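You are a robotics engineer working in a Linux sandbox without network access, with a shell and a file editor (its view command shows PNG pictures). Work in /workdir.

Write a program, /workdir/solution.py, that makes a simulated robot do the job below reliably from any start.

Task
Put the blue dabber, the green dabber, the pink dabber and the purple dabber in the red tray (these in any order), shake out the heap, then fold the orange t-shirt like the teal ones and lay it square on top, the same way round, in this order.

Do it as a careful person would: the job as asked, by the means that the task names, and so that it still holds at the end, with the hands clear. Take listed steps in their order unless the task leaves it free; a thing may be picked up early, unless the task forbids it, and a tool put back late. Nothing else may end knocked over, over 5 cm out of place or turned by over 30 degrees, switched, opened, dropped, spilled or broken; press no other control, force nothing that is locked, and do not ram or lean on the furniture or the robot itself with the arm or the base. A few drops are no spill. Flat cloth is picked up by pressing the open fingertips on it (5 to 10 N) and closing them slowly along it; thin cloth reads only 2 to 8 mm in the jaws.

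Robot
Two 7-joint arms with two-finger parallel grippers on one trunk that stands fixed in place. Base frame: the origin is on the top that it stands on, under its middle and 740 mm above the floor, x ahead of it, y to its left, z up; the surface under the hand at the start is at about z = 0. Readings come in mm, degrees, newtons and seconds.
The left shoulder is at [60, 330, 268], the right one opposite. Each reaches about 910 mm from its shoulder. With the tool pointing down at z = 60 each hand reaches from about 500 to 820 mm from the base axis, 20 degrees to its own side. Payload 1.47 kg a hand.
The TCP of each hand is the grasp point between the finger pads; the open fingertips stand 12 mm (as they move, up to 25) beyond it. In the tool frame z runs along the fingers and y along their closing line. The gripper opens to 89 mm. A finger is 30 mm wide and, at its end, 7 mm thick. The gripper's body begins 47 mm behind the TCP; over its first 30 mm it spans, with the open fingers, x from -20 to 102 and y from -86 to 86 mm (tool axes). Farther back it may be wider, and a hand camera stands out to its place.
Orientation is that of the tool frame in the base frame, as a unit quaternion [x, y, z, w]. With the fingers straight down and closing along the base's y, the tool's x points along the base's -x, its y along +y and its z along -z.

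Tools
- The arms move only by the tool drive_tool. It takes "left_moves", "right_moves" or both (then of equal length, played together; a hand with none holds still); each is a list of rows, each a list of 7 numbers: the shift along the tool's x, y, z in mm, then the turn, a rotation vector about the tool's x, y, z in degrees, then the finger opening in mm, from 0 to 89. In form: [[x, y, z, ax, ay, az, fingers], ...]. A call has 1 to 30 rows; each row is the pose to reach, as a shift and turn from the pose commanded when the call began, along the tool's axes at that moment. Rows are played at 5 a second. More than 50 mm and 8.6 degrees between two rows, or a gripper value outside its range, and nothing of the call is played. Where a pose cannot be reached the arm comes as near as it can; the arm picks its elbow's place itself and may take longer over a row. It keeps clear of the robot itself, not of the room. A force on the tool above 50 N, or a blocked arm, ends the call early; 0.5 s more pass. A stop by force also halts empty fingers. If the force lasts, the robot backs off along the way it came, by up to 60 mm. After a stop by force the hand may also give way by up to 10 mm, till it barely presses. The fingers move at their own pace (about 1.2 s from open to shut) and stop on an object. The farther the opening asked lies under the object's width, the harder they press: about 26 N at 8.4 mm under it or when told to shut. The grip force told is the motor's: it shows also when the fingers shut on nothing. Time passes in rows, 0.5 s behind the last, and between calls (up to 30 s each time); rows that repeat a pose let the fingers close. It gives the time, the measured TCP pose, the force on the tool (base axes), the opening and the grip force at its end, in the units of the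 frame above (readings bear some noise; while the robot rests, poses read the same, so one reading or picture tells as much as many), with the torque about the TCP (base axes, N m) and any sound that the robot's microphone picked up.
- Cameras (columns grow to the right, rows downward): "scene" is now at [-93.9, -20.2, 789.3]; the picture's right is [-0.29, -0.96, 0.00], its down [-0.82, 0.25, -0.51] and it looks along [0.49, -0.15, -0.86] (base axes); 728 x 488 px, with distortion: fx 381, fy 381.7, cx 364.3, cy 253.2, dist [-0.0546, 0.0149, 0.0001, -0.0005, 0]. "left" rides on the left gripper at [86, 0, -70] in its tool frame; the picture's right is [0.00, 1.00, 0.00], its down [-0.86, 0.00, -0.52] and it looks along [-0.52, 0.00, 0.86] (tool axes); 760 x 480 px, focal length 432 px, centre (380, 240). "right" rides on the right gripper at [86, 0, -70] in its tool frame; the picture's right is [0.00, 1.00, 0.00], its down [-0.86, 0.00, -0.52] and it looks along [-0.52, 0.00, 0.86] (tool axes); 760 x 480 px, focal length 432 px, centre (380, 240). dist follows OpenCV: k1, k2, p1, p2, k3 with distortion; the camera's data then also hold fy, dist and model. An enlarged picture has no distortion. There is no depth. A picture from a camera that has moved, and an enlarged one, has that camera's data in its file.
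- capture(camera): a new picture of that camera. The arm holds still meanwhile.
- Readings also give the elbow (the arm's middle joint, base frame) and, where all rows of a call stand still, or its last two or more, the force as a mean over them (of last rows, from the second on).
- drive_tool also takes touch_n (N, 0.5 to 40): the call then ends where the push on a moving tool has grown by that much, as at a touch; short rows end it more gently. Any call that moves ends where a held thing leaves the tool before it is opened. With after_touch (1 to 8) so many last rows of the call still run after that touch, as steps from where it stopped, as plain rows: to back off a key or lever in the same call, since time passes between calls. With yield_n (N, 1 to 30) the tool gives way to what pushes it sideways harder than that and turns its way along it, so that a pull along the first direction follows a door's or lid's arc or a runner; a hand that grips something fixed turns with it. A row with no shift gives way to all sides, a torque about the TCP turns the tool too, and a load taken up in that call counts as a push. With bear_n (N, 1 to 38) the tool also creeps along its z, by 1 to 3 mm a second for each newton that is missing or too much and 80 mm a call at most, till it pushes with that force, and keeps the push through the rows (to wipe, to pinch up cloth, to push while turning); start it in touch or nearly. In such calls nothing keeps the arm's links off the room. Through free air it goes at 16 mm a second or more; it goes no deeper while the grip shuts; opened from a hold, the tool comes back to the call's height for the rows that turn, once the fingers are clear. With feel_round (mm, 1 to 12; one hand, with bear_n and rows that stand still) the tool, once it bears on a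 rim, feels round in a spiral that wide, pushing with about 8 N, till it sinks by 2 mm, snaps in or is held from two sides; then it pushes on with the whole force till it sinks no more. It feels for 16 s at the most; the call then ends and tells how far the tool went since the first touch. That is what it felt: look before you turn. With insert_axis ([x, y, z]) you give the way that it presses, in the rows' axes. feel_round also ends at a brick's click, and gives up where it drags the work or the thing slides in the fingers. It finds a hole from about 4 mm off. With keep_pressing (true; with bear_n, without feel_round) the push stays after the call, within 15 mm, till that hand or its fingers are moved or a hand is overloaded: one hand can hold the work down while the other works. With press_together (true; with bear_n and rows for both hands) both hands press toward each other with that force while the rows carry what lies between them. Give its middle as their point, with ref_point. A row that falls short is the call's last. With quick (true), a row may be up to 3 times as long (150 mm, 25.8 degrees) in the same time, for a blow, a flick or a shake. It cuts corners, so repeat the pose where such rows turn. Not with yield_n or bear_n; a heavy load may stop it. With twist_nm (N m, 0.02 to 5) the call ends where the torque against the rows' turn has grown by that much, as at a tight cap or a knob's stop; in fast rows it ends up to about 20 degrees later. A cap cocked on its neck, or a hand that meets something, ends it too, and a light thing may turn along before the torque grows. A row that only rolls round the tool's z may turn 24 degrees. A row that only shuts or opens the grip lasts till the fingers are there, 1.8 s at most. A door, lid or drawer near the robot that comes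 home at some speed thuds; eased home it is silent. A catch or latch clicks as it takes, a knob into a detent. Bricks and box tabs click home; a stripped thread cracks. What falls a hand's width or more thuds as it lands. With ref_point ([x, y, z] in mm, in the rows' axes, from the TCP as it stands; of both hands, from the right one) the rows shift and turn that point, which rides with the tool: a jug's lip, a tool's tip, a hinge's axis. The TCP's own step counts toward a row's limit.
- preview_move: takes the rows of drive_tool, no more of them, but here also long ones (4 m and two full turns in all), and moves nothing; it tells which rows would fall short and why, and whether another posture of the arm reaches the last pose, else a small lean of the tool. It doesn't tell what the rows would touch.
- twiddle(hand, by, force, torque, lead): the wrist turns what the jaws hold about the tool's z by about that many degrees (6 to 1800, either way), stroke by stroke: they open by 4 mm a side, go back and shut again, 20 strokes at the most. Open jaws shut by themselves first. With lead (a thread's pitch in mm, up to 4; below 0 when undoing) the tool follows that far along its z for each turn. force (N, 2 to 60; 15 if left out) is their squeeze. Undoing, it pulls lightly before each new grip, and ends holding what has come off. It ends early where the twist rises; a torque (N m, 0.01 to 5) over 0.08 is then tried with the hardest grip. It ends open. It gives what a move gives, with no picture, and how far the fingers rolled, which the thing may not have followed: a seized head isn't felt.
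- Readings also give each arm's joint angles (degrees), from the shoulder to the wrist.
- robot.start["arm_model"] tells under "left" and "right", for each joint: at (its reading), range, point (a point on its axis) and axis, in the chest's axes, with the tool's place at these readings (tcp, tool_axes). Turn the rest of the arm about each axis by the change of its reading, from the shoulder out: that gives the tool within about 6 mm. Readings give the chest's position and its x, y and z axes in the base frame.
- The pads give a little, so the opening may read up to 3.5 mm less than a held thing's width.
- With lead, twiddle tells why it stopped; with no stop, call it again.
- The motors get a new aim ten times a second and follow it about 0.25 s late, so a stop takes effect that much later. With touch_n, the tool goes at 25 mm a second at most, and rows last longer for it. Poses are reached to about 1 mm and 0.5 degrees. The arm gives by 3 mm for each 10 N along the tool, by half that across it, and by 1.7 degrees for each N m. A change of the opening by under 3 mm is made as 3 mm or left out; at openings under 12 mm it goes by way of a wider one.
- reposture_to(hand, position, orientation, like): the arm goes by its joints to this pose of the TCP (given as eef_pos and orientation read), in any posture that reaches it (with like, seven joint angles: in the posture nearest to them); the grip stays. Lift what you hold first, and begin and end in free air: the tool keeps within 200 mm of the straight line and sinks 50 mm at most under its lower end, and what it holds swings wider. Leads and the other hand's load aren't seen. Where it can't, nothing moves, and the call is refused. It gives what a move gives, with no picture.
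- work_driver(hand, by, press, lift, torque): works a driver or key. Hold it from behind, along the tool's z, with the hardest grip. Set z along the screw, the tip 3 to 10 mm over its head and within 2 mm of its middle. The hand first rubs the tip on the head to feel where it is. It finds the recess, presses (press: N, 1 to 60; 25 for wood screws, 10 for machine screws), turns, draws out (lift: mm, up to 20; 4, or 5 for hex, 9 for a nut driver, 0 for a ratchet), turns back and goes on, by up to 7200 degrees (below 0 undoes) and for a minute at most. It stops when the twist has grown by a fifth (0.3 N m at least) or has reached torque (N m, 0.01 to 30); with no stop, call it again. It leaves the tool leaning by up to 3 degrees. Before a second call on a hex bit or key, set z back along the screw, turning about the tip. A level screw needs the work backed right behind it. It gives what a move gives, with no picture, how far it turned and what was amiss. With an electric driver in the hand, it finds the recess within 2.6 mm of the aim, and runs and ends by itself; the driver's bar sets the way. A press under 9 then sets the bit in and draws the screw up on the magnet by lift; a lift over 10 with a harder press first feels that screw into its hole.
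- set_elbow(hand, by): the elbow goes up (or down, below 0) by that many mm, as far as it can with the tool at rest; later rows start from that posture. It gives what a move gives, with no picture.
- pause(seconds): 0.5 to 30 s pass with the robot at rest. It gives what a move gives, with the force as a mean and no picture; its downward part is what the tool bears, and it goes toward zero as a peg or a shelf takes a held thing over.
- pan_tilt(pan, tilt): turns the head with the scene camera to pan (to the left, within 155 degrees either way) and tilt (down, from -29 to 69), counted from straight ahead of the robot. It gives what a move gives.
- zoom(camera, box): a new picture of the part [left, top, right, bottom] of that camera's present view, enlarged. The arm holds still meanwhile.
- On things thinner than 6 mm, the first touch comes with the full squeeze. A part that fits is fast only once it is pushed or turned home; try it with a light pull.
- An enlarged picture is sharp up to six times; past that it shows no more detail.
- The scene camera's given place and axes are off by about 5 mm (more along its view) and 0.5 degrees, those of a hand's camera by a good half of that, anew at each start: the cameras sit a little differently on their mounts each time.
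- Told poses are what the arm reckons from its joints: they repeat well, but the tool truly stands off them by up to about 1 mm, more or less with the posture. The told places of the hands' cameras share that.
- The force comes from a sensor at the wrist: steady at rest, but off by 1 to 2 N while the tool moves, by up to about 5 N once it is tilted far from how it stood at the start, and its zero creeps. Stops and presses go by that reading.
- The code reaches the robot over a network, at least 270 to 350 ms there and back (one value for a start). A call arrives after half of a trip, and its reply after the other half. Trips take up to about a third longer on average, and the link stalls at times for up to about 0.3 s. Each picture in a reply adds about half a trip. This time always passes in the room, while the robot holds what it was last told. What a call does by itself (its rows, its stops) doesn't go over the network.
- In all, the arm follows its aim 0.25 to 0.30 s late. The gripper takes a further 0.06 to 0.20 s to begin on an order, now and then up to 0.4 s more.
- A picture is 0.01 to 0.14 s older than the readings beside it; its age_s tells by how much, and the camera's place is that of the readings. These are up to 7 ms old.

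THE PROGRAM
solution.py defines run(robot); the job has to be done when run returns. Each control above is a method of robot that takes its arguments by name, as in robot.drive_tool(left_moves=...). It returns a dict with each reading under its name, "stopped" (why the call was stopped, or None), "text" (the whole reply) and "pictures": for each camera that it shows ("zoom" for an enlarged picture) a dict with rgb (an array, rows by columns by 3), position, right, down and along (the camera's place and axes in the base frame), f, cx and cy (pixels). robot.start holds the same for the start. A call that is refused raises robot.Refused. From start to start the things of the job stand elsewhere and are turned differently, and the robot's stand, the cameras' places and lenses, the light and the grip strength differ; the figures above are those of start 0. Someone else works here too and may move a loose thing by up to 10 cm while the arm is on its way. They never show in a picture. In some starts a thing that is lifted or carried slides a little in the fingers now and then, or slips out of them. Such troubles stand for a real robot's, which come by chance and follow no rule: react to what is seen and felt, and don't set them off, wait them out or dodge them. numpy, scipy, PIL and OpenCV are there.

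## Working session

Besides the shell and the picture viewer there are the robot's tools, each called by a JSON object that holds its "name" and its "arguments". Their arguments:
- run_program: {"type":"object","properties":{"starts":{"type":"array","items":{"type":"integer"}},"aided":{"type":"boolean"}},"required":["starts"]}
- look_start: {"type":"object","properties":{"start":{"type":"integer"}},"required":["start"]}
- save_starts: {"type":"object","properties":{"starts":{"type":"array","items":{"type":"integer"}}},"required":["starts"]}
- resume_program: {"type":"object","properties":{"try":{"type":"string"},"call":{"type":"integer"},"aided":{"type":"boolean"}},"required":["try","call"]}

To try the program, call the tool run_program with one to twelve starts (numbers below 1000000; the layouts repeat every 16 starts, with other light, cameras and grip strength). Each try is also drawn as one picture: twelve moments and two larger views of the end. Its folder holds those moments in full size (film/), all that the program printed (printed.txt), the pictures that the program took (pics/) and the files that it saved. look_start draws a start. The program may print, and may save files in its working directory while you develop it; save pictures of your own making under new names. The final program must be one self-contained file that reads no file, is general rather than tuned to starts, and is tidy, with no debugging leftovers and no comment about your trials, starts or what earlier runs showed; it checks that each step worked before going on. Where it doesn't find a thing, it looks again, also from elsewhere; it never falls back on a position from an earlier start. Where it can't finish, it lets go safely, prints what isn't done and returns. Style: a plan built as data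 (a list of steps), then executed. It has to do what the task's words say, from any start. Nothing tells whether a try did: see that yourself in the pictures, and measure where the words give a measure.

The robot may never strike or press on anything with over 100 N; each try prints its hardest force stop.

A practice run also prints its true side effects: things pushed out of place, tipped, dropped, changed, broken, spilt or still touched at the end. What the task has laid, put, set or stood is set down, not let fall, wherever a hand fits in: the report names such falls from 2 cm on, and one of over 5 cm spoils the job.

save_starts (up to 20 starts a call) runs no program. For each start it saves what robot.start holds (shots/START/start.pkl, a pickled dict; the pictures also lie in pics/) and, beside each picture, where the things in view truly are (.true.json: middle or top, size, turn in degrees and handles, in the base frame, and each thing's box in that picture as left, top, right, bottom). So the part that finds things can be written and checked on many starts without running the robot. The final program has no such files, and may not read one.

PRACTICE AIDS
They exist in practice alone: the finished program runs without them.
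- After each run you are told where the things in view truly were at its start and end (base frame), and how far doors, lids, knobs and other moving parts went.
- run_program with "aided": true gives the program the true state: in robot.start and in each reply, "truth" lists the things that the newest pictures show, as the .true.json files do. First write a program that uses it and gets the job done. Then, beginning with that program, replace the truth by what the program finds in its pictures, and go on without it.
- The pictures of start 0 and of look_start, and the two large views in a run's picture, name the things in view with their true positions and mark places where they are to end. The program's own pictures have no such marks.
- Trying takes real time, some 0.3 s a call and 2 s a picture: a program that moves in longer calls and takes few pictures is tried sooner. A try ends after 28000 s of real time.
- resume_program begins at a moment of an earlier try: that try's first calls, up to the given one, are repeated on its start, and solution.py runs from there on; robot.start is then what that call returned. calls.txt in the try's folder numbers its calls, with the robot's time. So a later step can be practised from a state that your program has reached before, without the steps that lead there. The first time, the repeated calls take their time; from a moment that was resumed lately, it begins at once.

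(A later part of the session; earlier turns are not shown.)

```bash
mkdir -p /workdir/dev && cd /workdir/dev && cat > base.py <<'EOF'
import time
import numpy as np
import cv2
from scipy.spatial.transform import Rotation as Rot, Slerp

HANDS = ("left", "right")
DOWN = Rot.from_quat([0, 1, 0, 0])


def facing(yaw=0.0, lean=0.0, toward=0.0):
    """Fingers down, rolled by yaw about the vertical, their tips leant toward a heading (degrees)."""
    t = np.radians(toward)
    axis = np.array([np.sin(t), -np.cos(t), 0.0])
    return Rot.from_rotvec(axis * np.radians(lean)) * Rot.from_euler("z", yaw, degrees=True) * DOWN


class Arms:
    def __init__(self, robot):
        self.robot = robot
        self.last = robot.start
        self.grip = {h: (89.0 if robot.start[h + "_gripper_width"] > 80 else
                         0.0 if robot.start[h + "_grasp_force"] > 5 else robot.start[h + "_gripper_width"]) for h in HANDS}

    def pos(self, h):
        return np.array(self.last[h + "_eef_pos"], float)

    def rot(self, h):
        return Rot.from_quat(self.last[h + "_orientation"])

    def width(self, h):
        return self.last[h + "_gripper_width"]

    def force(self, h):
        return np.array(self.last[h + "_contact_force"], float)

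    def note(self, r):
        if "left_eef_pos" in r:
            self.last = r
        return r

    def play(self, paths, **opt):
        """paths: hand -> list of (pos, rot, grip), one for each row."""
        n = len(next(iter(paths.values())))
        for i in range(0, n, 30):
            args = {}
            for h, path in paths.items():
                p0, inv = self.pos(h), self.rot(h).inv()
                args[h + "_moves"] = [[*map(float, inv.apply(p - p0)), *map(float, (inv * r).as_rotvec(degrees=True)), float(g)]
                                      for p, r, g in path[i:i + 30]]
                self.grip[h] = path[i:i + 30][-1][2]
            r = self.note(self.robot.drive_tool(**args, **opt))
            if r["stopped"]:
                break
        return r

    def move(self, *ways, step=40.0, turn=7.5, hold=0, **opt):
        """ways: dicts hand -> (pos, rot, grip); None keeps a value."""
        hands = [h for h in HANDS if any(h in w for w in ways)]
        now = {h: (self.pos(h), self.rot(h), self.grip[h]) for h in hands}
        paths = {h: [] for h in hands}
        for w in ways:
            goal = {}
            for h in hands:
                g = tuple(w.get(h, ())) + (None,) * 3
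                goal[h] = tuple(now[h][k] if g[k] is None else g[k] for k in range(3))
            n = max(1, *(int(np.ceil(max(np.linalg.norm(np.array(goal[h][0]) - now[h][0]) / step,
                                         np.degrees((now[h][1].inv() * goal[h][1]).magnitude()) / turn))) for h in hands))
            for h in hands:
                (p0, r0, g0), (p1, r1, g1) = now[h], goal[h]
                p1 = np.array(p1, float)
                rv = (r0.inv() * r1).as_rotvec()
                for k in range(1, n + 1):
                    paths[h].append((p0 + (p1 - p0) * k / n, r0 * Rot.from_rotvec(rv * k / n), g1))
                now[h] = (p1, r1, g1)
        for h in hands:
            paths[h] += [paths[h][-1]] * hold
        return self.play(paths, **opt)
EOF
cat > dbg.py <<'EOF'

T0 = time.time()
def show(a, tag, r=None):
    r = r or a.last
    print(f"[{tag}] t={r.get('time')} real={time.time()-T0:.0f} stop={r.get('stopped')}", *[f"| {h[0]} {r.get(h+'_eef_pos')} w={r.get(h+'_gripper_width')} F={r.get(h+'_contact_force')} g={r.get(h+'_grasp_force')}" for h in HANDS], list(r.get('pictures', {})), flush=True)
    for t in r.get("truth", []) or []:
        if "orange" in t["name"]:
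            print("    truth", {k: v for k, v in t.items() if k not in ("name", "box")})
            break
EOF
cat > p1.py <<'EOF'

def run(robot):
    import os
    print(os.getcwd(), os.cpu_count())
    a = Arms(robot)
    print(robot.start["truth"])
    heap = [t for t in robot.start["truth"] if "orange" in t["name"]][0]
    c = np.array(heap["centre"])
    r = a.move({"left": ([330, 315, 250], facing(0, 20, 180))})
    print(r["text"], r.keys()); show(a, "over pile")
    r = robot.capture(camera="left"); print(r["text"], r.keys()); show(a, "cap", r)
    r = robot.zoom(camera="scene", box=[80, 230, 260, 370]); print(r["text"], r.keys()); show(a, "zoom", r)
    r = robot.zoom(camera="scene", box=[240, 220, 420, 350]); show(a, "zoom", r)
    a.move({"left": ([c[0], c[1], 200], facing(0))}); show(a, "over heap")
    a.move({"left": ([c[0], c[1], 70], facing(0))}, step=20); show(a, "down")
    a.move({"left": (None, None, 0)}); show(a, "shut")
    a.move({"left": ([330, 0, 560],)}); show(a, "up")
    r = a.note(robot.pan_tilt(pan=0, tilt=50)); show(a, "pan")
    r = a.note(robot.pause(seconds=2)); show(a, "pause"); print(r["text"])
    a.move({"left": (None, facing(80))}); show(a, "turn")
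    a.move({"left": (None, facing(-40))}); show(a, "turn")
    a.move({"left": ([450, 0, 450], facing(0))}, {"left": ([450, 0, 330],)}, {"left": ([170, 0, 50],)}); show(a, "lay")
    a.move({"left": (None, None, 89)}); show(a, "open")
    a.move({"left": ([200, 0, 300],)}, {"left": ([350, 330, 300],)}); show(a, "away")
    r = robot.capture(camera="scene"); show(a, "cap", r)
EOF
cat base.py dbg.py p1.py > ../solution.py
```

```text
(no output)
```

{"name": "run_program", "arguments": {"starts": [0], "aided": true}}

```text
start 0: the program ran to its end; ended at 42 s after 16 calls; force stops 0; side effects: none; picture: runs/003_start0/film.png
truly, at the start (base frame, mm): dabber middle [461.0, -480.0, 31.0], turned -93.0 degrees; red tray top [264.0, -322.0, 4.0], turned 93.0 degrees; dabber middle [465.0, -400.0, 31.0], turned -93.0 degrees; dabber middle [389.0, -476.0, 31.0], turned -93.0 degrees; dabber middle [393.0, -396.0, 31.0], turned -93.0 degrees; orange t-shirt middle [305.0, -37.0, 33.0], its own corners (two of the hem, then the upper outer ends) [[231.0, -35.0, 2.0], [295.0, -30.0, 2.0], [346.0, -134.0, 1.0], [248.0, 41.0, 1.0]], the middle of its top edge [394.0, -54.0, 2.0], 20% lying open; white palette middle [427.0, -438.0, 5.0], turned 87.0 degrees; red tray middle [264.0, -322.0, 15.0], turned 93.0 degrees; folded teal t-shirt middle [365.0, 315.0, 31.0], turned 118.0 degrees; grey shirt tray middle [98.0, -604.0, 43.0], turned 88.0 degrees
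truly, at the end (base frame, mm): dabber middle [461.0, -480.0, 31.0], turned -93.0 degrees; red tray top [264.0, -322.0, 4.0], turned 93.0 degrees; dabber middle [465.0, -400.0, 31.0], turned -93.0 degrees; dabber middle [389.0, -476.0, 31.0], turned -93.0 degrees; dabber middle [393.0, -396.0, 31.0], turned -93.0 degrees; orange t-shirt middle [211.0, 5.0, 26.0], its own corners (two of the hem, then the upper outer ends) [[233.0, -21.0, 6.0], [196.0, 25.0, 16.0], [304.0, -56.0, 1.0], [255.0, 8.0, 1.0]], the middle of its top edge [312.0, 11.0, 16.0], 17% lying open; folded teal t-shirt middle [365.0, 315.0, 31.0], turned 118.0 degrees; folded teal t-shirt middle [359.0, 311.0, 10.0], turned 116.0 degrees; white palette middle [427.0, -438.0, 5.0], turned 87.0 degrees; red tray middle [264.0, -322.0, 15.0], turned 93.0 degrees; grey shirt tray middle [98.0, -604.0, 43.0], turned 88.0 degrees
[[373.0, 64.0, 394.0], [311.0, 76.0, 400.0], [257.0, -60.0, 355.0], [343.0, -112.0, 411.0]], 'top_z': 592.0, 'own_corners': [[345.0, -66.0, 421.0], [306.0, -28.0, 457.0], [368.0, 50.0, 389.0], [297.0, -96.0, 334.0]], 'lies_open': 0.13, 'neck': [308.0, 62.0, 388.0]}
[turn] t=29.5 real=90 stop=None | l [330.9, -1.0, 558.8] w=7.0 F=[0.0, -0.4, -1.0] g=23.7 | r [422.2, -482.2, 308.1] w=88.9 F=[-0.2, -0.1, 0.1] g=0.1 []
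    truth {'centre': [326.0, 8.0, 473.0], 'corners': [[405.0, -18.0, 395.0], [317.0, 94.0, 354.0], [232.0, 34.0, 404.0], [362.0, -69.0, 391.0]], 'top_z': 591.0, 'own_corners': [[275.0, 11.0, 414.0], [322.0, 37.0, 456.0], [352.0, -58.0, 387.0], [267.0, 74.0, 330.0]], 'lies_open': 0.13, 'neck': [395.0, -9.0, 383.0]}
[lay] t=34.2 real=112 stop=None | l [171.0, -0.5, 52.0] w=7.0 F=[2.0, -0.1, 4.5] g=24.2 | r [422.2, -482.2, 308.2] w=88.9 F=[-0.2, 0.2, 0.0] g=0.1 []
    truth {'centre': [209.0, 3.0, 22.0], 'corners': [[309.0, -61.0, 22.0], [285.0, 83.0, 12.0], [132.0, 35.0, 32.0], [201.0, -82.0, 12.0]], 'top_z': 85.0, 'own_corners': [[234.0, -19.0, 7.0], [195.0, 23.0, 10.0], [301.0, -60.0, 9.0], [255.0, 8.0, 1.0]], 'lies_open': 0.16, 'neck': [309.0, 7.0, 22.0]}
[open] t=36.8 real=126 stop=None | l [170.5, -0.0, 52.4] w=88.9 F=[-0.3, -0.1, 0.0] g=0.0 | r [422.2, -482.2, 308.2] w=88.9 F=[-0.1, -0.1, 0.2] g=0.0 []
    truth {'centre': [211.0, 5.0, 25.0], 'corners': [[314.0, -56.0, 12.0], [286.0, 83.0, 11.0], [129.0, 37.0, 44.0], [194.0, -85.0, 12.0]], 'top_z': 88.0, 'own_corners': [[233.0, -21.0, 6.0], [196.0, 25.0, 15.0], [304.0, -55.0, 1.0], [255.0, 8.0, 1.0]], 'lies_open': 0.17, 'neck': [312.0, 11.0, 16.0]}
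[away] t=41.1 real=134 stop=None | l [349.7, 331.0, 298.0] w=88.9 F=[-0.1, -0.4, -0.3] g=0.0 | r [422.3, -482.1, 308.2] w=88.9 F=[-0.3, 0.1, 0.1] g=0.0 []
    truth {'centre': [211.0, 5.0, 26.0], 'corners': [[314.0, -56.0, 12.0], [286.0, 83.0, 11.0], [127.0, 37.0, 43.0], [196.0, -85.0, 2.0]], 'top_z': 92.0, 'own_corners': [[233.0, -21.0, 6.0], [196.0, 25.0, 16.0], [304.0, -56.0, 1.0], [255.0, 8.0, 1.0]], 'lies_open': 0.17, 'neck': [312.0, 11.0, 16.0]}
[cap] t=None real=136 stop=None | l None w=None F=None g=None | r None w=None F=None g=None ['scene']
    truth {'centre': [211.0, 5.0, 26.0], 'corners': [[314.0, -56.0, 12.0], [286.0, 83.0, 11.0], [127.0, 37.0, 43.0], [196.0, -85.0, 2.0]], 'top_z': 92.0, 'own_corners': [[233.0, -21.0, 6.0], [196.0, 25.0, 16.0], [304.0, -56.0, 1.0], [255.0, 8.0, 1.0]], 'lies_open': 0.17, 'neck': [312.0, 11.0, 16.0]}
```

```bash
cd /workdir/runs/003_start0; ls . pics film; cat calls.txt | cut -c1-200; grep -v truth printed.txt | cut -c1-220 | sed -n '1p;3,70p'
```

```text
.:
calls.txt
film
film.png
pics
printed.txt
solution.py

film:
00_0s.png
01_9s.png
02_9s.png
03_15s.png
04_20s.png
05_25s.png
06_25s.png
07_34s.png
08_41s.png
09_41s.png
10_41s.png
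11_42s.png

pics:
000_left.json
000_left.png
000_right.json
000_right.png
000_scene.json
000_scene.png
002_left.json
002_left.png
003_zoom.json
003_zoom.png
004_zoom.json
004_zoom.png
022_scene.json
022_scene.png
1 3.5 s drive_tool
2 3.8 s capture
3 4.3 s zoom
4 4.9 s zoom
5 8.6 s drive_tool
6 11.6 s drive_tool
7 14.6 s drive_tool
8 18.1 s drive_tool
9 19.6 s pan_tilt
10 22.4 s pause
11 25.5 s drive_tool
12 29.5 s drive_tool
13 34.2 s drive_tool
14 36.8 s drive_tool
15 41.1 s drive_tool
16 41.4 s capture
/workdir/runs/003_start0 2
time: 3.5
left_eef_pos: [330.4, 314.3, 249.8]
left_orientation: [0.001, 0.985, 0.002, -0.174]
left_contact_force: [-0.3, -0.1, -0.4]
left_moment: [0.02, -0.02, 0.0]
left_gripper_width: 88.9
left_grasp_force: 0.1
left_joint angles: [26.0, -24.2, -20.1, 133.6, -5.2, 89.2, -170.2]
left_elbow: [0.8, 379.0, 556.1]
right_eef_pos: [422.1, -482.4, 308.2]
right_orientation: [0.001, 1.0, 0.0, 0.001]
right_contact_force: [-0.2, -0.1, 0.1]
right_moment: [0.02, -0.03, 0.0]
right_gripper_width: 88.9
right_grasp_force: 0.1
right_joint angles: [-63.7, -21.0, 34.5, 120.7, 12.1, 77.1, 146.3]
right_elbow: [57.9, -258.9, 556.8]
left joints allow a turn about the tool's z of: [90.0, -360.0]
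chest position: [0.1, 0.0, 268.0]
chest axes: [[1.0, 0.0, 0.0], [0.0, 1.0, 0.0], [0.0, 0.0, 1.0]]
[over pile] t=3.5 real=2 stop=None | l [330.4, 314.3, 249.8] w=88.9 F=[-0.3, -0.1, -0.4] g=0.1 | r [422.1, -482.4, 308.2] w=88.9 F=[-0.2, -0.1, 0.1] g=0.1 []
[cap] t=None real=3 stop=None | l None w=None F=None g=None | r None w=None F=None g=None ['left']
[zoom] t=None real=4 stop=None | l None w=None F=None g=None | r None w=None F=None g=None ['zoom']
[zoom] t=None real=5 stop=None | l None w=None F=None g=None | r None w=None F=None g=None ['zoom']
[over heap] t=8.6 real=7 stop=None | l [306.2, -35.7, 201.7] w=88.9 F=[0.1, 0.1, 0.0] g=0.0 | r [422.3, -482.2, 308.1] w=88.9 F=[-0.1, -0.1, 0.1] g=0.1 []
[down] t=11.6 real=13 stop=None | l [304.2, -37.3, 69.5] w=88.9 F=[-0.1, -0.1, 0.1] g=0.3 | r [422.3, -482.2, 308.1] w=88.9 F=[-0.2, -0.1, 0.0] g=0.0 []
[shut] t=14.6 real=25 stop=None | l [304.7, -36.5, 70.3] w=8.6 F=[0.1, -0.3, 0.3] g=26.5 | r [422.2, -482.2, 308.2] w=88.9 F=[-0.3, 0.1, 0.0] g=0.0 []
[up] t=18.1 real=42 stop=None | l [331.1, -0.6, 559.3] w=8.6 F=[0.3, -0.6, -0.9] g=25.9 | r [422.3, -482.0, 308.2] w=88.9 F=[-0.2, -0.1, -0.1] g=0.1 []
[pan] t=19.6 real=48 stop=None | l [330.9, -0.8, 559.5] w=8.6 F=[0.2, -0.1, -0.3] g=25.9 | r [422.2, -482.2, 308.1] w=88.9 F=[-0.2, 0.0, 0.1] g=0.2 []
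[pause] t=22.4 real=58 stop=None | l [330.9, -0.8, 559.5] w=8.6 F=[0.1, -0.1, -0.4] g=26.0 | r [422.2, -482.2, 308.2] w=88.9 F=[-0.1, 0.2, 0.1] g=0.1 []
time: 22.4
left_eef_pos: [330.9, -0.8, 559.5]
left_orientation: [-0.001, 1.0, 0.002, 0.001]
left_contact_force: [0.1, -0.1, -0.4]
left_mean force: [0.1, -0.15, -0.39]
left_moment: [0.02, 0.02, -0.01]
left_gripper_width: 8.6
left_grasp_force: 26.0
left_joint angles: [42.6, 15.0, 13.5, 38.2, -4.6, 127.2, -127.0]
left_elbow: [143.9, 236.0, 538.0]
right_eef_pos: [422.2, -482.2, 308.2]
right_orientation: [0.0, 1.0, 0.0, 0.001]
right_contact_force: [-0.1, 0.2, 0.1]
right_mean force: [-0.21, 0.01, 0.09]
right_moment: [-0.03, -0.02, 0.0]
right_gripper_width: 88.9
right_grasp_force: 0.1
right_joint angles: [-63.7, -21.0, 34.5, 120.7, 12.1, 77.1, 146.3]
right_elbow: [57.9, -258.9, 556.8]
chest position: [0.1, 0.0, 268.0]
chest axes: [[1.0, 0.0, 0.0], [0.0, 1.0, 0.0], [0.0, 0.0, 1.0]]
head pan, tilt: [-0.1, 50.1]
[turn] t=25.5 real=71 stop=None | l [330.6, -0.6, 559.1] w=7.4 F=[0.1, -0.1, -0.6] g=24.5 | r [422.2, -482.2, 308.2] w=88.9 F=[-0.2, 0.0, 0.0] g=0.1 []
[turn] t=29.5 real=90 stop=None | l [330.9, -1.0, 558.8] w=7.0 F=[0.0, -0.4, -1.0] g=23.7 | r [422.2, -482.2, 308.1] w=88.9 F=[-0.2, -0.1, 0.1] g=0.1 []
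[lay] t=34.2 real=112 stop=None | l [171.0, -0.5, 52.0] w=7.0 F=[2.0, -0.1, 4.5] g=24.2 | r [422.2, -482.2, 308.2] w=88.9 F=[-0.2, 0.2, 0.0] g=0.1 []
[open] t=36.8 real=126 stop=None | l [170.5, -0.0, 52.4] w=88.9 F=[-0.3, -0.1, 0.0] g=0.0 | r [422.2, -482.2, 308.2] w=88.9 F=[-0.1, -0.1, 0.2] g=0.0 []
[away] t=41.1 real=134 stop=None | l [349.7, 331.0, 298.0] w=88.9 F=[-0.1, -0.4, -0.3] g=0.0 | r [422.3, -482.1, 308.2] w=88.9 F=[-0.3, 0.1, 0.1] g=0.0 []
[cap] t=None real=136 stop=None | l None w=None F=None g=None | r None w=None F=None g=None ['scene']
```

View /workdir/runs/003_start0/film.png

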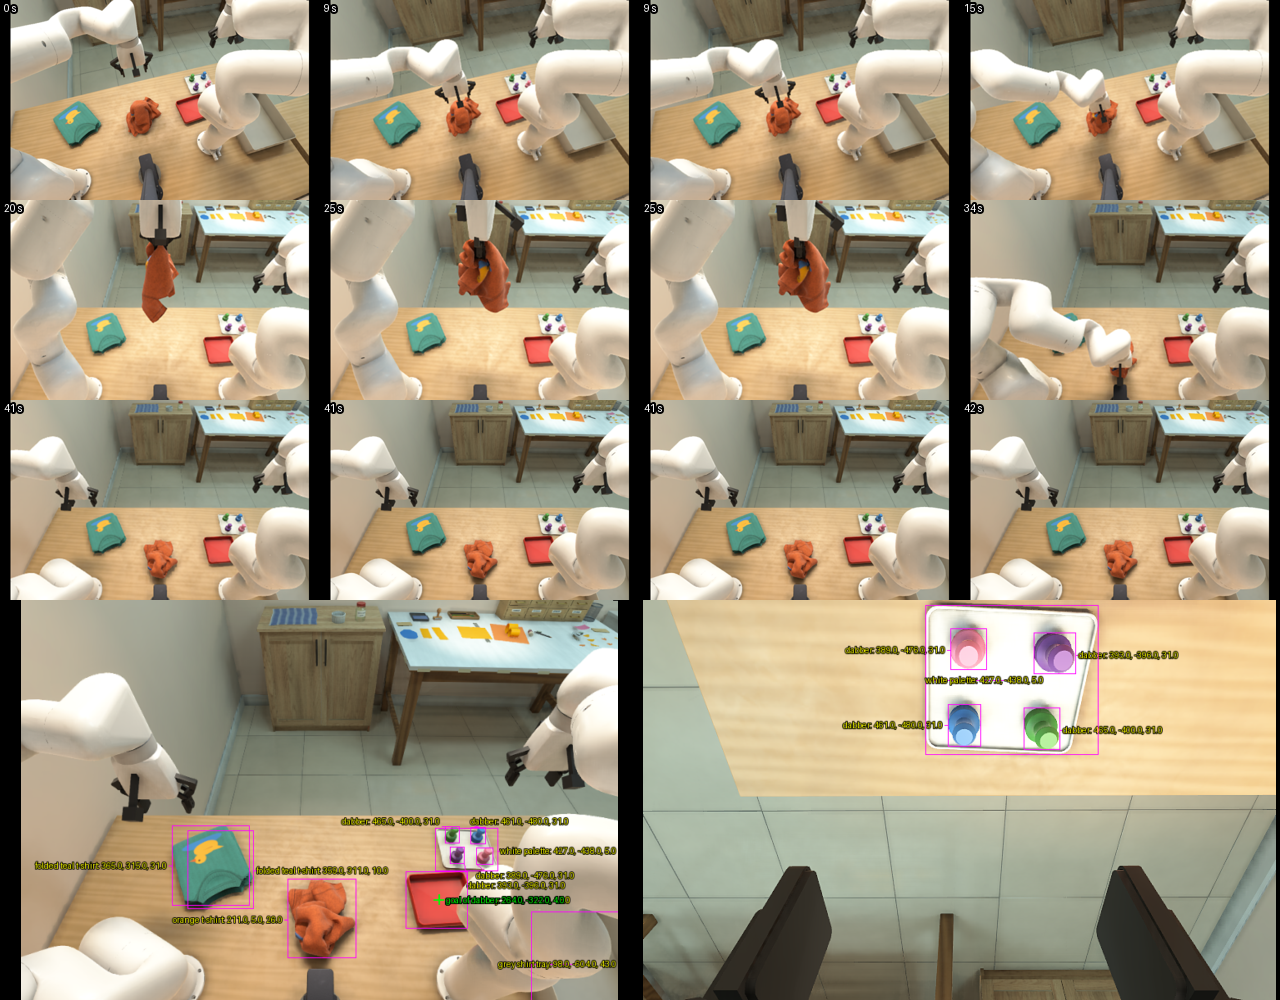

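View /workdir/runs/003_start0/pics/002_left.png

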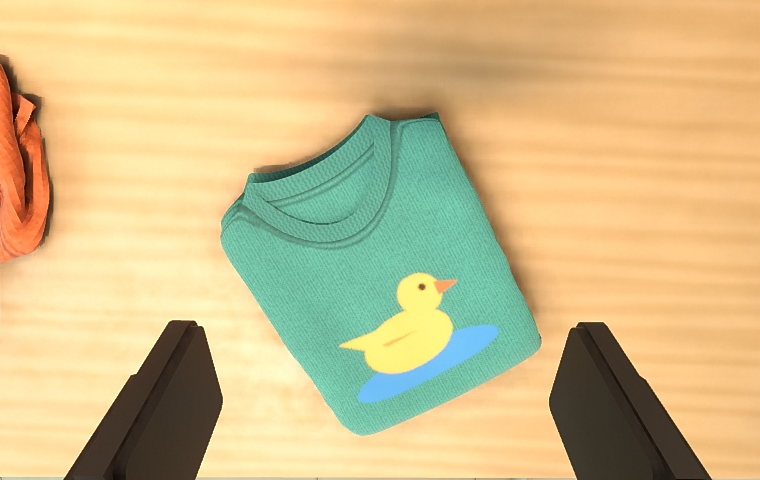

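View /workdir/runs/003_start0/pics/003_zoom.png

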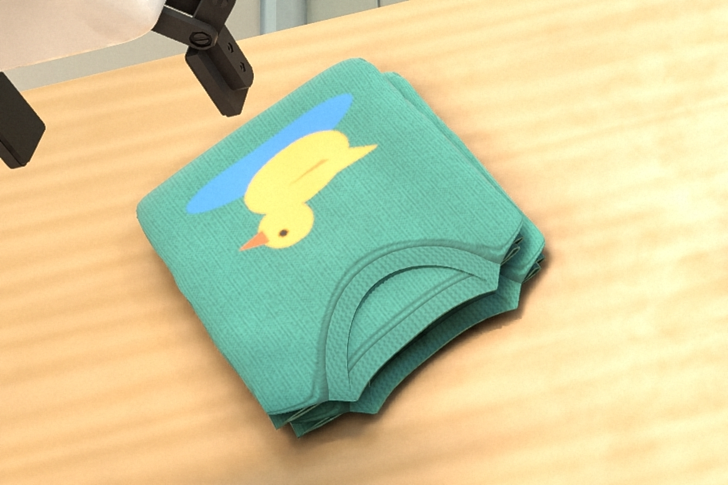

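View /workdir/runs/003_start0/pics/004_zoom.png

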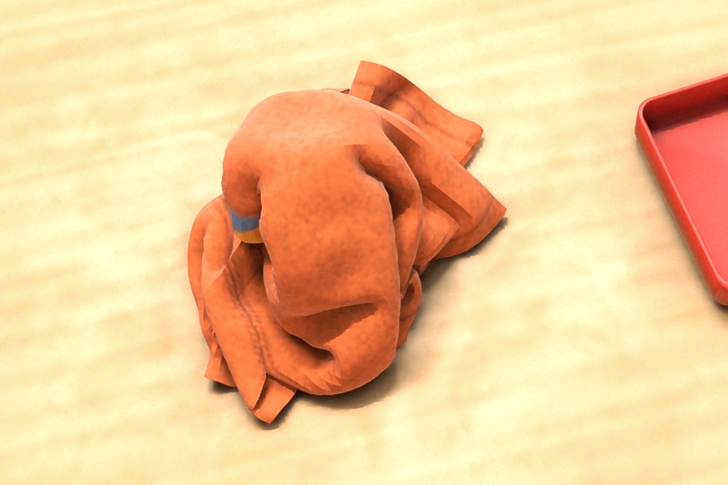

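View /workdir/runs/003_start0/film/05_25s.png

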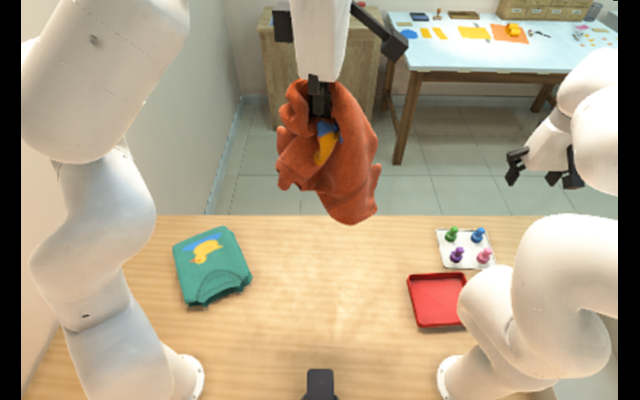

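```bash
cd /workdir/dev && cat > p2.py <<'EOF'

def shirt(r):
    return [t for t in r["truth"] if "orange" in t["name"]][0]

def run(robot):
    a = Arms(robot)
    s = shirt(robot.start)
    c = np.array(s["centre"][:2])
    tips = sorted([np.array(p[:2]) for p in s["own_corners"][2:]], key=lambda p: -p[1])
    g = {h: p + 14 * (c - p) / np.linalg.norm(c - p) for h, p in zip(HANDS, tips)}
    a.note(robot.pan_tilt(pan=0, tilt=58))
    yaw = {"left": 25, "right": 25}
    a.move({h: ([*g[h], 170], facing(yaw[h]), 45) for h in HANDS}, {h: ([*g[h], 32],) for h in HANDS}); show(a, "down")
    a.move({h: (None, None, 45) for h in HANDS}, hold=4, bear_n=7); show(a, "bear"); print(a.last["text"][-600:])
    a.move(*[{h: (None, None, w) for h in HANDS} for w in (38, 31, 24, 17, 10, 0, 0)], bear_n=7); show(a, "shut")
    a.move({h: ([*g[h], 200],) for h in HANDS}, {"left": ([330, 170, 480], facing(0)), "right": ([330, -170, 480], facing(0))}); show(a, "up")
    robot.capture(camera="scene")
    for y in (200, 225, 245, 260):
        a.move({"left": ([330, y, 480],), "right": ([330, -y, 480],)}, touch_n=4); show(a, "stretch")
        robot.capture(camera="scene")
        if a.last["stopped"]: break
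    y = a.pos("left")[1] - 10
    def both(x, z): return {"left": ([x, y, z],), "right": ([x, -y, z],)}
    a.move(both(330, 560), both(330, 480), both(330, 560), both(330, 480), step=100, hold=1, quick=True); show(a, "shake")
    robot.capture(camera="scene")
    a.move(both(530, 480), both(530, 380), both(180, 60)); show(a, "lay")
    robot.capture(camera="scene")
    a.move({h: (None, None, 50) for h in HANDS}); show(a, "open")
    a.move(both(220, 200), {"left": ([350, 380, 300],), "right": ([350, -380, 300],)}); show(a, "away")
    r = robot.capture(camera="scene")
    r = robot.zoom(camera="scene", box=[194, 150, 534, 400])
EOF
cat base.py dbg.py p2.py > ../solution.py
```

```text
(no output)
```

{"name": "run_program", "arguments": {"starts": [0,1], "aided": true}}

```text
start 0: the program ran to its end; ended at 32 s after 16 calls; force stops 0; side effects: none; picture: runs/004_start0/film.png
truly, at the start (base frame, mm): dabber middle [461.0, -480.0, 31.0], turned -93.0 degrees; red tray top [264.0, -322.0, 4.0], turned 93.0 degrees; dabber middle [465.0, -400.0, 31.0], turned -93.0 degrees; dabber middle [389.0, -476.0, 31.0], turned -93.0 degrees; dabber middle [393.0, -396.0, 31.0], turned -93.0 degrees; orange t-shirt middle [305.0, -37.0, 33.0], its own corners (two of the hem, then the upper outer ends) [[231.0, -35.0, 2.0], [295.0, -30.0, 2.0], [346.0, -134.0, 1.0], [248.0, 41.0, 1.0]], the middle of its top edge [394.0, -54.0, 2.0], 20% lying open; white palette middle [427.0, -438.0, 5.0], turned 87.0 degrees; red tray middle [264.0, -322.0, 15.0], turned 93.0 degrees; folded teal t-shirt middle [365.0, 315.0, 31.0], turned 118.0 degrees; grey shirt tray middle [98.0, -604.0, 43.0], turned 88.0 degrees
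truly, at the end (base frame, mm): dabber middle [461.0, -480.0, 31.0], turned -93.0 degrees; red tray top [264.0, -322.0, 4.0], turned 93.0 degrees; dabber middle [465.0, -400.0, 31.0], turned -93.0 degrees; dabber middle [389.0, -476.0, 31.0], turned -93.0 degrees; dabber middle [393.0, -396.0, 31.0], turned -93.0 degrees; orange t-shirt middle [271.0, 38.0, 11.0], its own corners (two of the hem, then the upper outer ends) [[391.0, 188.0, 2.0], [453.0, -91.0, 6.0], [267.0, -171.0, 7.0], [210.0, 195.0, 6.0]], the middle of its top edge [271.0, 16.0, 6.0], 55% lying open; folded teal t-shirt middle [365.0, 315.0, 31.0], turned 118.0 degrees; folded teal t-shirt middle [359.0, 311.0, 10.0], turned 116.0 degrees; red tray middle [264.0, -322.0, 15.0], turned 93.0 degrees; white palette middle [427.0, -438.0, 5.0], turned 87.0 degrees; grey shirt tray middle [98.0, -604.0, 43.0], turned 88.0 degrees
etch] t=16.6 real=72 stop=stopped in row 1 (left hand): the force on the tool changed by as much as was asked; the commanded pose now lies on the row's line, as far along as the tool got | l [328.9, 189.6, 479.5] w=5.5 F=[-0.1, -3.7, -0.4] g=18.3 | r [330.1, -189.3, 479.1] w=4.3 F=[-0.1, 3.3, -0.3] g=16.4 []
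    truth {'centre': [327.0, 39.0, 376.0], 'corners': [[378.0, 203.0, 437.0], [290.0, 221.0, 448.0], [317.0, -189.0, 459.0], [358.0, -189.0, 455.0]], 'top_z': 478.0, 'own_corners': [[294.0, 190.0, 207.0], [325.0, -94.0, 177.0], [330.0, -190.0, 451.0], [328.0, 198.0, 436.0]], 'lies_open': 0.21, 'neck': [346.0, 28.0, 371.0]}
[shake] t=19.0 real=82 stop=None | l [330.5, 180.5, 480.2] w=5.1 F=[0.0, -1.5, -0.7] g=17.3 | r [329.7, -180.0, 480.3] w=4.3 F=[-0.1, 1.2, -0.1] g=16.0 []
    truth {'centre': [329.0, 38.0, 370.0], 'corners': [[358.0, -181.0, 456.0], [377.0, 201.0, 438.0], [292.0, 212.0, 449.0], [317.0, -180.0, 460.0]], 'top_z': 479.0, 'own_corners': [[291.0, 193.0, 202.0], [323.0, -95.0, 167.0], [330.0, -181.0, 452.0], [329.0, 190.0, 437.0]], 'lies_open': 0.2, 'neck': [351.0, 30.0, 361.0]}
[lay] t=24.7 real=107 stop=None | l [208.8, 179.8, 86.3] w=5.1 F=[0.2, -1.1, 0.0] g=17.4 | r [237.7, -179.6, 113.6] w=4.3 F=[-0.3, 1.0, -0.2] g=16.2 []
    truth {'centre': [273.0, 37.0, 34.0], 'corners': [[453.0, -91.0, 6.0], [392.0, 193.0, 11.0], [171.0, 210.0, 55.0], [225.0, -180.0, 93.0]], 'top_z': 106.0, 'own_corners': [[390.0, 188.0, 2.0], [453.0, -91.0, 6.0], [238.0, -181.0, 86.0], [208.0, 187.0, 42.0]], 'lies_open': 0.5, 'neck': [271.0, 19.0, 6.0]}
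[open] t=27.0 real=119 stop=None | l [209.2, 180.1, 86.4] w=50.3 F=[0.0, -0.1, -0.2] g=0.0 | r [238.1, -180.1, 113.5] w=50.3 F=[-0.3, -0.2, 0.0] g=0.0 []
    truth {'centre': [271.0, 38.0, 11.0], 'corners': [[453.0, -91.0, 6.0], [392.0, 194.0, 11.0], [160.0, 211.0, 11.0], [266.0, -185.0, 13.0]], 'top_z': 46.0, 'own_corners': [[391.0, 188.0, 2.0], [453.0, -91.0, 6.0], [267.0, -171.0, 7.0], [210.0, 195.0, 6.0]], 'lies_open': 0.54, 'neck': [271.0, 16.0, 6.0]}
[away] t=30.6 real=123 stop=None | l [350.2, 379.5, 300.6] w=50.3 F=[-0.1, -0.2, -0.1] g=0.2 | r [348.6, -379.8, 299.7] w=50.3 F=[-0.3, -0.1, -0.2] g=0.0 []
    truth {'centre': [271.0, 38.0, 11.0], 'corners': [[453.0, -91.0, 6.0], [392.0, 194.0, 11.0], [160.0, 211.0, 11.0], [266.0, -185.0, 13.0]], 'top_z': 46.0, 'own_corners': [[391.0, 188.0, 2.0], [453.0, -91.0, 6.0], [267.0, -171.0, 7.0], [210.0, 195.0, 6.0]], 'lies_open': 0.55, 'neck': [271.0, 16.0, 6.0]}

start 1: the program ran to its end; ended at 33 s after 16 calls; force stops 0; side effects: none; picture: runs/004_start1/film.png
truly, at the start (base frame, mm): dabber middle [399.0, -312.0, 31.0], turned 99.0 degrees; red tray top [269.0, -328.0, 4.0], turned 93.0 degrees; dabber middle [412.0, -391.0, 31.0], turned 99.0 degrees; dabber middle [470.0, -301.0, 31.0], turned 99.0 degrees; dabber middle [483.0, -380.0, 31.0], turned 99.0 degrees; orange t-shirt middle [295.0, -3.0, 33.0], its own corners (two of the hem, then the upper outer ends) [[369.0, -5.0, 2.0], [305.0, -10.0, 2.0], [254.0, 94.0, 1.0], [352.0, -81.0, 1.0]], the middle of its top edge [206.0, 14.0, 2.0], 20% lying open; white palette middle [441.0, -346.0, 5.0], turned -81.0 degrees; red tray middle [269.0, -328.0, 15.0], turned 93.0 degrees; grey shirt tray middle [95.0, -562.0,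 43.0], turned 88.0 degrees
truly, at the end (base frame, mm): dabber middle [399.0, -312.0, 31.0], turned 99.0 degrees; dabber middle [412.0, -391.0, 31.0], turned 99.0 degrees; dabber middle [470.0, -301.0, 31.0], turned 99.0 degrees; dabber middle [483.0, -380.0, 31.0], turned 99.0 degrees; orange t-shirt middle [271.0, -41.0, 10.0], its own corners (two of the hem, then the upper outer ends) [[452.0, -185.0, 2.0], [465.0, 105.0, 10.0], [175.0, 182.0, 9.0], [248.0, -203.0, 1.0]], the middle of its top edge [237.0, -42.0, 3.0], 68% lying open; folded teal t-shirt middle [332.0, 339.0, 31.0], turned 80.0 degrees; folded teal t-shirt middle [322.0, 342.0, 10.0], turned 78.0 degrees; red tray middle [269.0, -328.0, 15.0], turned 93.0 degrees; white palette middle [441.0, -346.0, 5.0], turned -81.0 degrees; grey shirt tray middle [95.0, -562.0, 43.0], turned 88.0 degrees
17.7 real=75 stop=stopped in row 1 (left hand): the force on the tool changed by as much as was asked; the commanded pose now lies on the row's line, as far along as the tool got | l [330.6, 186.1, 478.8] w=3.6 F=[0.2, -3.7, -0.5] g=28.2 | r [330.4, -188.7, 478.6] w=4.8 F=[-0.6, 3.9, -0.5] g=28.0 []
    truth {'centre': [333.0, -39.0, 376.0], 'corners': [[343.0, 187.0, 463.0], [304.0, 189.0, 458.0], [276.0, -198.0, 443.0], [361.0, -217.0, 441.0]], 'top_z': 477.0, 'own_corners': [[367.0, -185.0, 207.0], [333.0, 95.0, 180.0], [331.0, 186.0, 460.0], [334.0, -200.0, 436.0]], 'lies_open': 0.2, 'neck': [312.0, -30.0, 373.0]}
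[shake] t=20.2 real=87 stop=None | l [330.2, 177.3, 480.7] w=3.6 F=[0.5, -0.9, -0.3] g=27.9 | r [329.3, -176.6, 480.8] w=4.4 F=[-0.3, 1.1, -0.4] g=27.6 []
    truth {'centre': [331.0, -37.0, 371.0], 'corners': [[342.0, 178.0, 465.0], [297.0, 177.0, 458.0], [267.0, -181.0, 442.0], [360.0, -205.0, 442.0]], 'top_z': 480.0, 'own_corners': [[370.0, -188.0, 205.0], [334.0, 97.0, 171.0], [331.0, 178.0, 461.0], [333.0, -188.0, 438.0]], 'lies_open': 0.2, 'neck': [310.0, -31.0, 362.0]}
[lay] t=26.0 real=115 stop=None | l [207.1, 176.4, 86.2] w=3.6 F=[1.1, -0.9, 0.0] g=28.1 | r [238.4, -176.1, 112.6] w=4.4 F=[-0.4, 0.8, -0.6] g=28.0 []
    truth {'centre': [279.0, -37.0, 36.0], 'corners': [[456.0, -183.0, 6.0], [470.0, 102.0, 2.0], [174.0, 175.0, 63.0], [184.0, -190.0, 79.0]], 'top_z': 111.0, 'own_corners': [[452.0, -185.0, 2.0], [466.0, 104.0, 10.0], [208.0, 177.0, 67.0], [242.0, -188.0, 70.0]], 'lies_open': 0.62, 'neck': [232.0, -37.0, 2.0]}
[open] t=28.4 real=126 stop=None | l [207.6, 176.1, 86.6] w=50.4 F=[0.7, 0.1, 0.1] g=0.1 | r [238.7, -175.9, 112.7] w=49.6 F=[-0.2, -0.3, -0.3] g=0.1 []
    truth {'centre': [271.0, -41.0, 10.0], 'corners': [[455.0, -183.0, 6.0], [469.0, 103.0, 2.0], [163.0, 183.0, 7.0], [170.0, -192.0, 2.0]], 'top_z': 47.0, 'own_corners': [[452.0, -185.0, 2.0], [465.0, 105.0, 10.0], [175.0, 182.0, 9.0], [248.0, -203.0, 1.0]], 'lies_open': 0.68, 'neck': [237.0, -42.0, 3.0]}
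[away] t=31.4 real=128 stop=None | l [351.5, 380.1, 299.7] w=50.4 F=[0.4, 0.0, -0.3] g=0.2 | r [349.9, -380.7, 298.6] w=49.6 F=[-0.7, -0.3, -0.2] g=0.2 []
    truth {'centre': [271.0, -41.0, 10.0], 'corners': [[455.0, -183.0, 6.0], [469.0, 103.0, 2.0], [163.0, 183.0, 7.0], [170.0, -192.0, 2.0]], 'top_z': 47.0, 'own_corners': [[452.0, -185.0, 2.0], [465.0, 105.0, 10.0], [175.0, 182.0, 9.0], [248.0, -203.0, 1.0]], 'lies_open': 0.68, 'neck': [237.0, -42.0, 3.0]}
```

```bash
ls /workdir/runs
```

```text
002_start1
003_start0
004_start0
004_start1
```

```bash
cd /workdir/dev && cat > sheet.py <<'EOF'
import sys, glob, cv2, numpy as np
# usage: sheet.py out cols width files...
out, cols, w = sys.argv[1], int(sys.argv[2]), int(sys.argv[3])
ims = []
for f in sys.argv[4:]:
    im = cv2.imread(f)
    im = cv2.resize(im, (w, int(im.shape[0] * w / im.shape[1])), interpolation=cv2.INTER_AREA)
    p = f.split('/')
    lab = ([q for q in p if 'start' in q] or [''])[0].replace('_start', '/') + ' ' + p[-1][:-4]
    cv2.putText(im, lab, (3, 14), 0, 0.45, (0, 0, 0), 3); cv2.putText(im, lab, (3, 14), 0, 0.45, (255, 255, 255), 1)
    ims.append(im)
h = max(i.shape[0] for i in ims)
rows = (len(ims) + cols - 1) // cols
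S = np.zeros((rows * h, cols * w, 3), np.uint8)
for k, im in enumerate(ims):
    S[(k // cols) * h:(k // cols) * h + im.shape[0], (k % cols) * w:(k % cols + 1) * w] = im
cv2.imwrite('/workdir/pics/' + out + '.png', S)
EOF
cd ../runs; ls 004_start0/pics/*.png; grep -v truth 004_start0/printed.txt | cut -c1-260; python3 ../dev/sheet.py s 2 728 $(ls 004_start0/pics/*scene.png | sed -n '4p') 004_start0/pics/*zoom.png $(ls 004_start1/pics/*scene.png | sed -n '4p') 004_start1/pics/*zoom.png
```

```text
004_start0/pics/000_left.png
004_start0/pics/000_right.png
004_start0/pics/000_scene.png
004_start0/pics/008_scene.png
004_start0/pics/010_scene.png
004_start0/pics/012_scene.png
004_start0/pics/015_scene.png
004_start0/pics/019_scene.png
004_start0/pics/020_zoom.png
[down] t=5.0 real=7 stop=None | l [255.5, 29.6, 32.5] w=45.2 F=[0.4, 0.0, 1.5] g=0.4 | r [339.9, -120.4, 32.7] w=45.2 F=[0.0, -0.2, 1.0] g=0.6 []
[bear] t=6.9 real=18 stop=None | l [256.5, 28.5, 29.9] w=45.6 F=[0.0, -0.2, 5.5] g=0.9 | r [340.6, -120.7, 28.8] w=45.6 F=[-1.6, -0.6, 6.1] g=0.7 []
eef_pos: [340.6, -120.7, 28.8]
right_orientation: [-0.216, 0.976, 0.003, -0.001]
right_contact_force: [-1.6, -0.6, 6.1]
right_mean force: [-0.93, -0.44, 4.1]
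right_moment: [0.15, 0.1, 0.04]
right_gripper_width: 45.6
right_grasp_force: 0.7
right_joint angles: [-55.6, -31.0, 99.2, 149.6, 54.9, 38.8, 152.3]
right_elbow: [13.0, -170.1, 514.8]
left joints allow a turn about the tool's z of: [80.0, -270.0]
right joints allow a turn about the tool's z of: [30.0, -360.0]
chest position: [0.1, 0.0, 268.0]
chest axes: [[1.0, 0.0, 0.0001], [0.0, 1.0, 0.0], [-0.0001, 0.0, 1.0]]
head pan, tilt: [0.1, 58.0]
[shut] t=10.3 real=40 stop=None | l [257.6, 27.5, 30.0] w=5.1 F=[-0.1, -1.3, 6.7] g=17.3 | r [340.9, -120.0, 29.2] w=4.3 F=[-0.3, 0.7, 6.6] g=16.7 []
[up] t=13.9 real=60 stop=None | l [328.3, 168.5, 478.0] w=5.1 F=[0.0, -0.5, -0.3] g=17.0 | r [329.0, -168.6, 477.9] w=4.3 F=[-0.1, 0.3, -0.3] g=15.8 []
[stretch] t=16.6 real=72 stop=stopped in row 1 (left hand): the force on the tool changed by as much as was asked; the commanded pose now lies on the row's line, as far along as the tool got | l [328.9, 189.6, 479.5] w=5.5 F=[-0.1, -3.7, -0.4] g=18.3 | r [330.
[shake] t=19.0 real=82 stop=None | l [330.5, 180.5, 480.2] w=5.1 F=[0.0, -1.5, -0.7] g=17.3 | r [329.7, -180.0, 480.3] w=4.3 F=[-0.1, 1.2, -0.1] g=16.0 []
[lay] t=24.7 real=107 stop=None | l [208.8, 179.8, 86.3] w=5.1 F=[0.2, -1.1, 0.0] g=17.4 | r [237.7, -179.6, 113.6] w=4.3 F=[-0.3, 1.0, -0.2] g=16.2 []
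[open] t=27.0 real=119 stop=None | l [209.2, 180.1, 86.4] w=50.3 F=[0.0, -0.1, -0.2] g=0.0 | r [238.1, -180.1, 113.5] w=50.3 F=[-0.3, -0.2, 0.0] g=0.0 []
[away] t=30.6 real=123 stop=None | l [350.2, 379.5, 300.6] w=50.3 F=[-0.1, -0.2, -0.1] g=0.2 | r [348.6, -379.8, 299.7] w=50.3 F=[-0.3, -0.1, -0.2] g=0.0 []
```

View /workdir/pics/s.png

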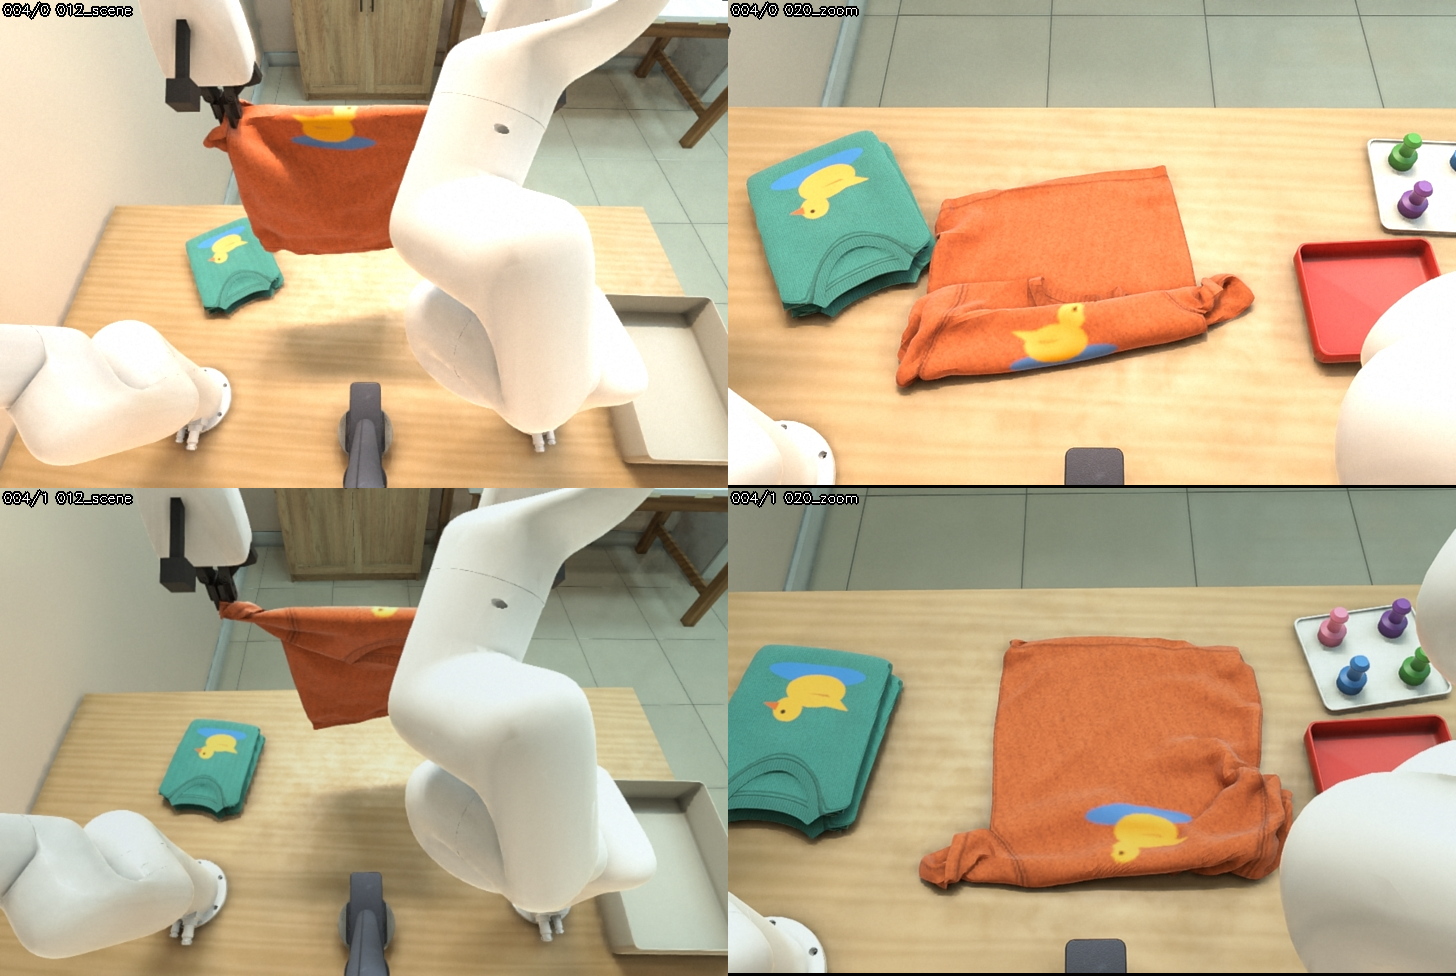

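```bash
cd /workdir/dev && cat > dbg.py <<'EOF'

T0 = time.time()
LOG = open("log.txt", "w")
def log(*x):
    print(*x, file=LOG, flush=True)
def extra(r):
    keep = [l for l in r["text"].split("\n") if not l.startswith(("time", "left_", "right_", "chest", "head pan", "left joints allow", "right joints allow"))]
    return " / ".join(keep)
def shirt(r):
    return [t for t in r["truth"] if "orange" in t["name"]][0]
def show(a, tag, r=None):
    r = r or a.last
    log(f"[{tag}] t={r.get('time')} real={time.time()-T0:.0f}", *[f"| {h[0]} {np.round(r.get(h+'_eef_pos')).astype(int)} w={r.get(h+'_gripper_width')} F={r.get(h+'_contact_force')}" for h in HANDS], extra(r))
    for t in r.get("truth", []) or []:
        if "orange" in t["name"]:
            log("    truth", np.array(t["own_corners"], int).tolist(), "neck", t["neck"], "open", t["lies_open"], "top", t["top_z"], {k: v for k, v in t.items() if k not in ("name", "box", "own_corners", "neck", "lies_open", "top_z", "centre", "corners")})
            break
EOF
cat > p3.py <<'EOF'

def rows(a, h, path):
    p0, inv = a.pos(h), a.rot(h).inv()
    return [[*map(float, inv.apply(np.array(p) - p0)), *map(float, (inv * r).as_rotvec(degrees=True)), 40.0] for p, r in path]

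def run(robot):
    a = Arms(robot)
    a.note(robot.pan_tilt(pan=0, tilt=60))
    for h, s in (("left", 1), ("right", -1)):
        r = a.note(robot.reposture_to(hand=h, position=[380, s * 400, 330], orientation=list(facing(180).as_quat()), like=[0, 0, 0, 100, 0, 80, 0]))
        log(r["text"])
    robot.capture(camera="scene"); robot.capture(camera="left"); robot.capture(camera="right")
    for h, s in (("left", 1), ("right", -1)):
      for yaw in (180, 90, 270):
        for y in (-150, -50, 50, 100, 150, 200, 260, 330):
            path = [([380, s * y, 200], facing(yaw)), ([380, s * y, 28], facing(yaw))] + [([x, s * y, 28], facing(yaw)) for x in range(340, 80, -20)]
            r = robot.preview_move(**{h + "_moves": rows(a, h, path)})
            log(h, yaw, y, r["text"].replace("\n", " / "))
    log(r.keys())
    for z in (500, 600, 650, 700, 750):
      for x in (200, 350, 500, 600):
        r = robot.preview_move(**{h + "_moves": rows(a, h, [([380, s * 140, 400], facing(180)), ([x, s * 140, z], facing(180))]) for h, s in (("left", 1), ("right", -1))})
        log("high", x, z, r["text"].replace("\n", " / "))
    for yl, yr in ((180, 180), (90, 270), (270, 90), (135, 225), (225, 135)):
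        r = robot.preview_move(**{h + "_moves": rows(a, h, [([380, s * y, 200], facing(yy)) for y in range(200, 10, -10)]) for h, s, yy in (("left", 1, yl), ("right", -1, yr))})
        log("near", yl, yr, r["text"].replace("\n", " / "))
EOF
cat base.py dbg.py p3.py > ../solution.py
```

```text
(no output)
```

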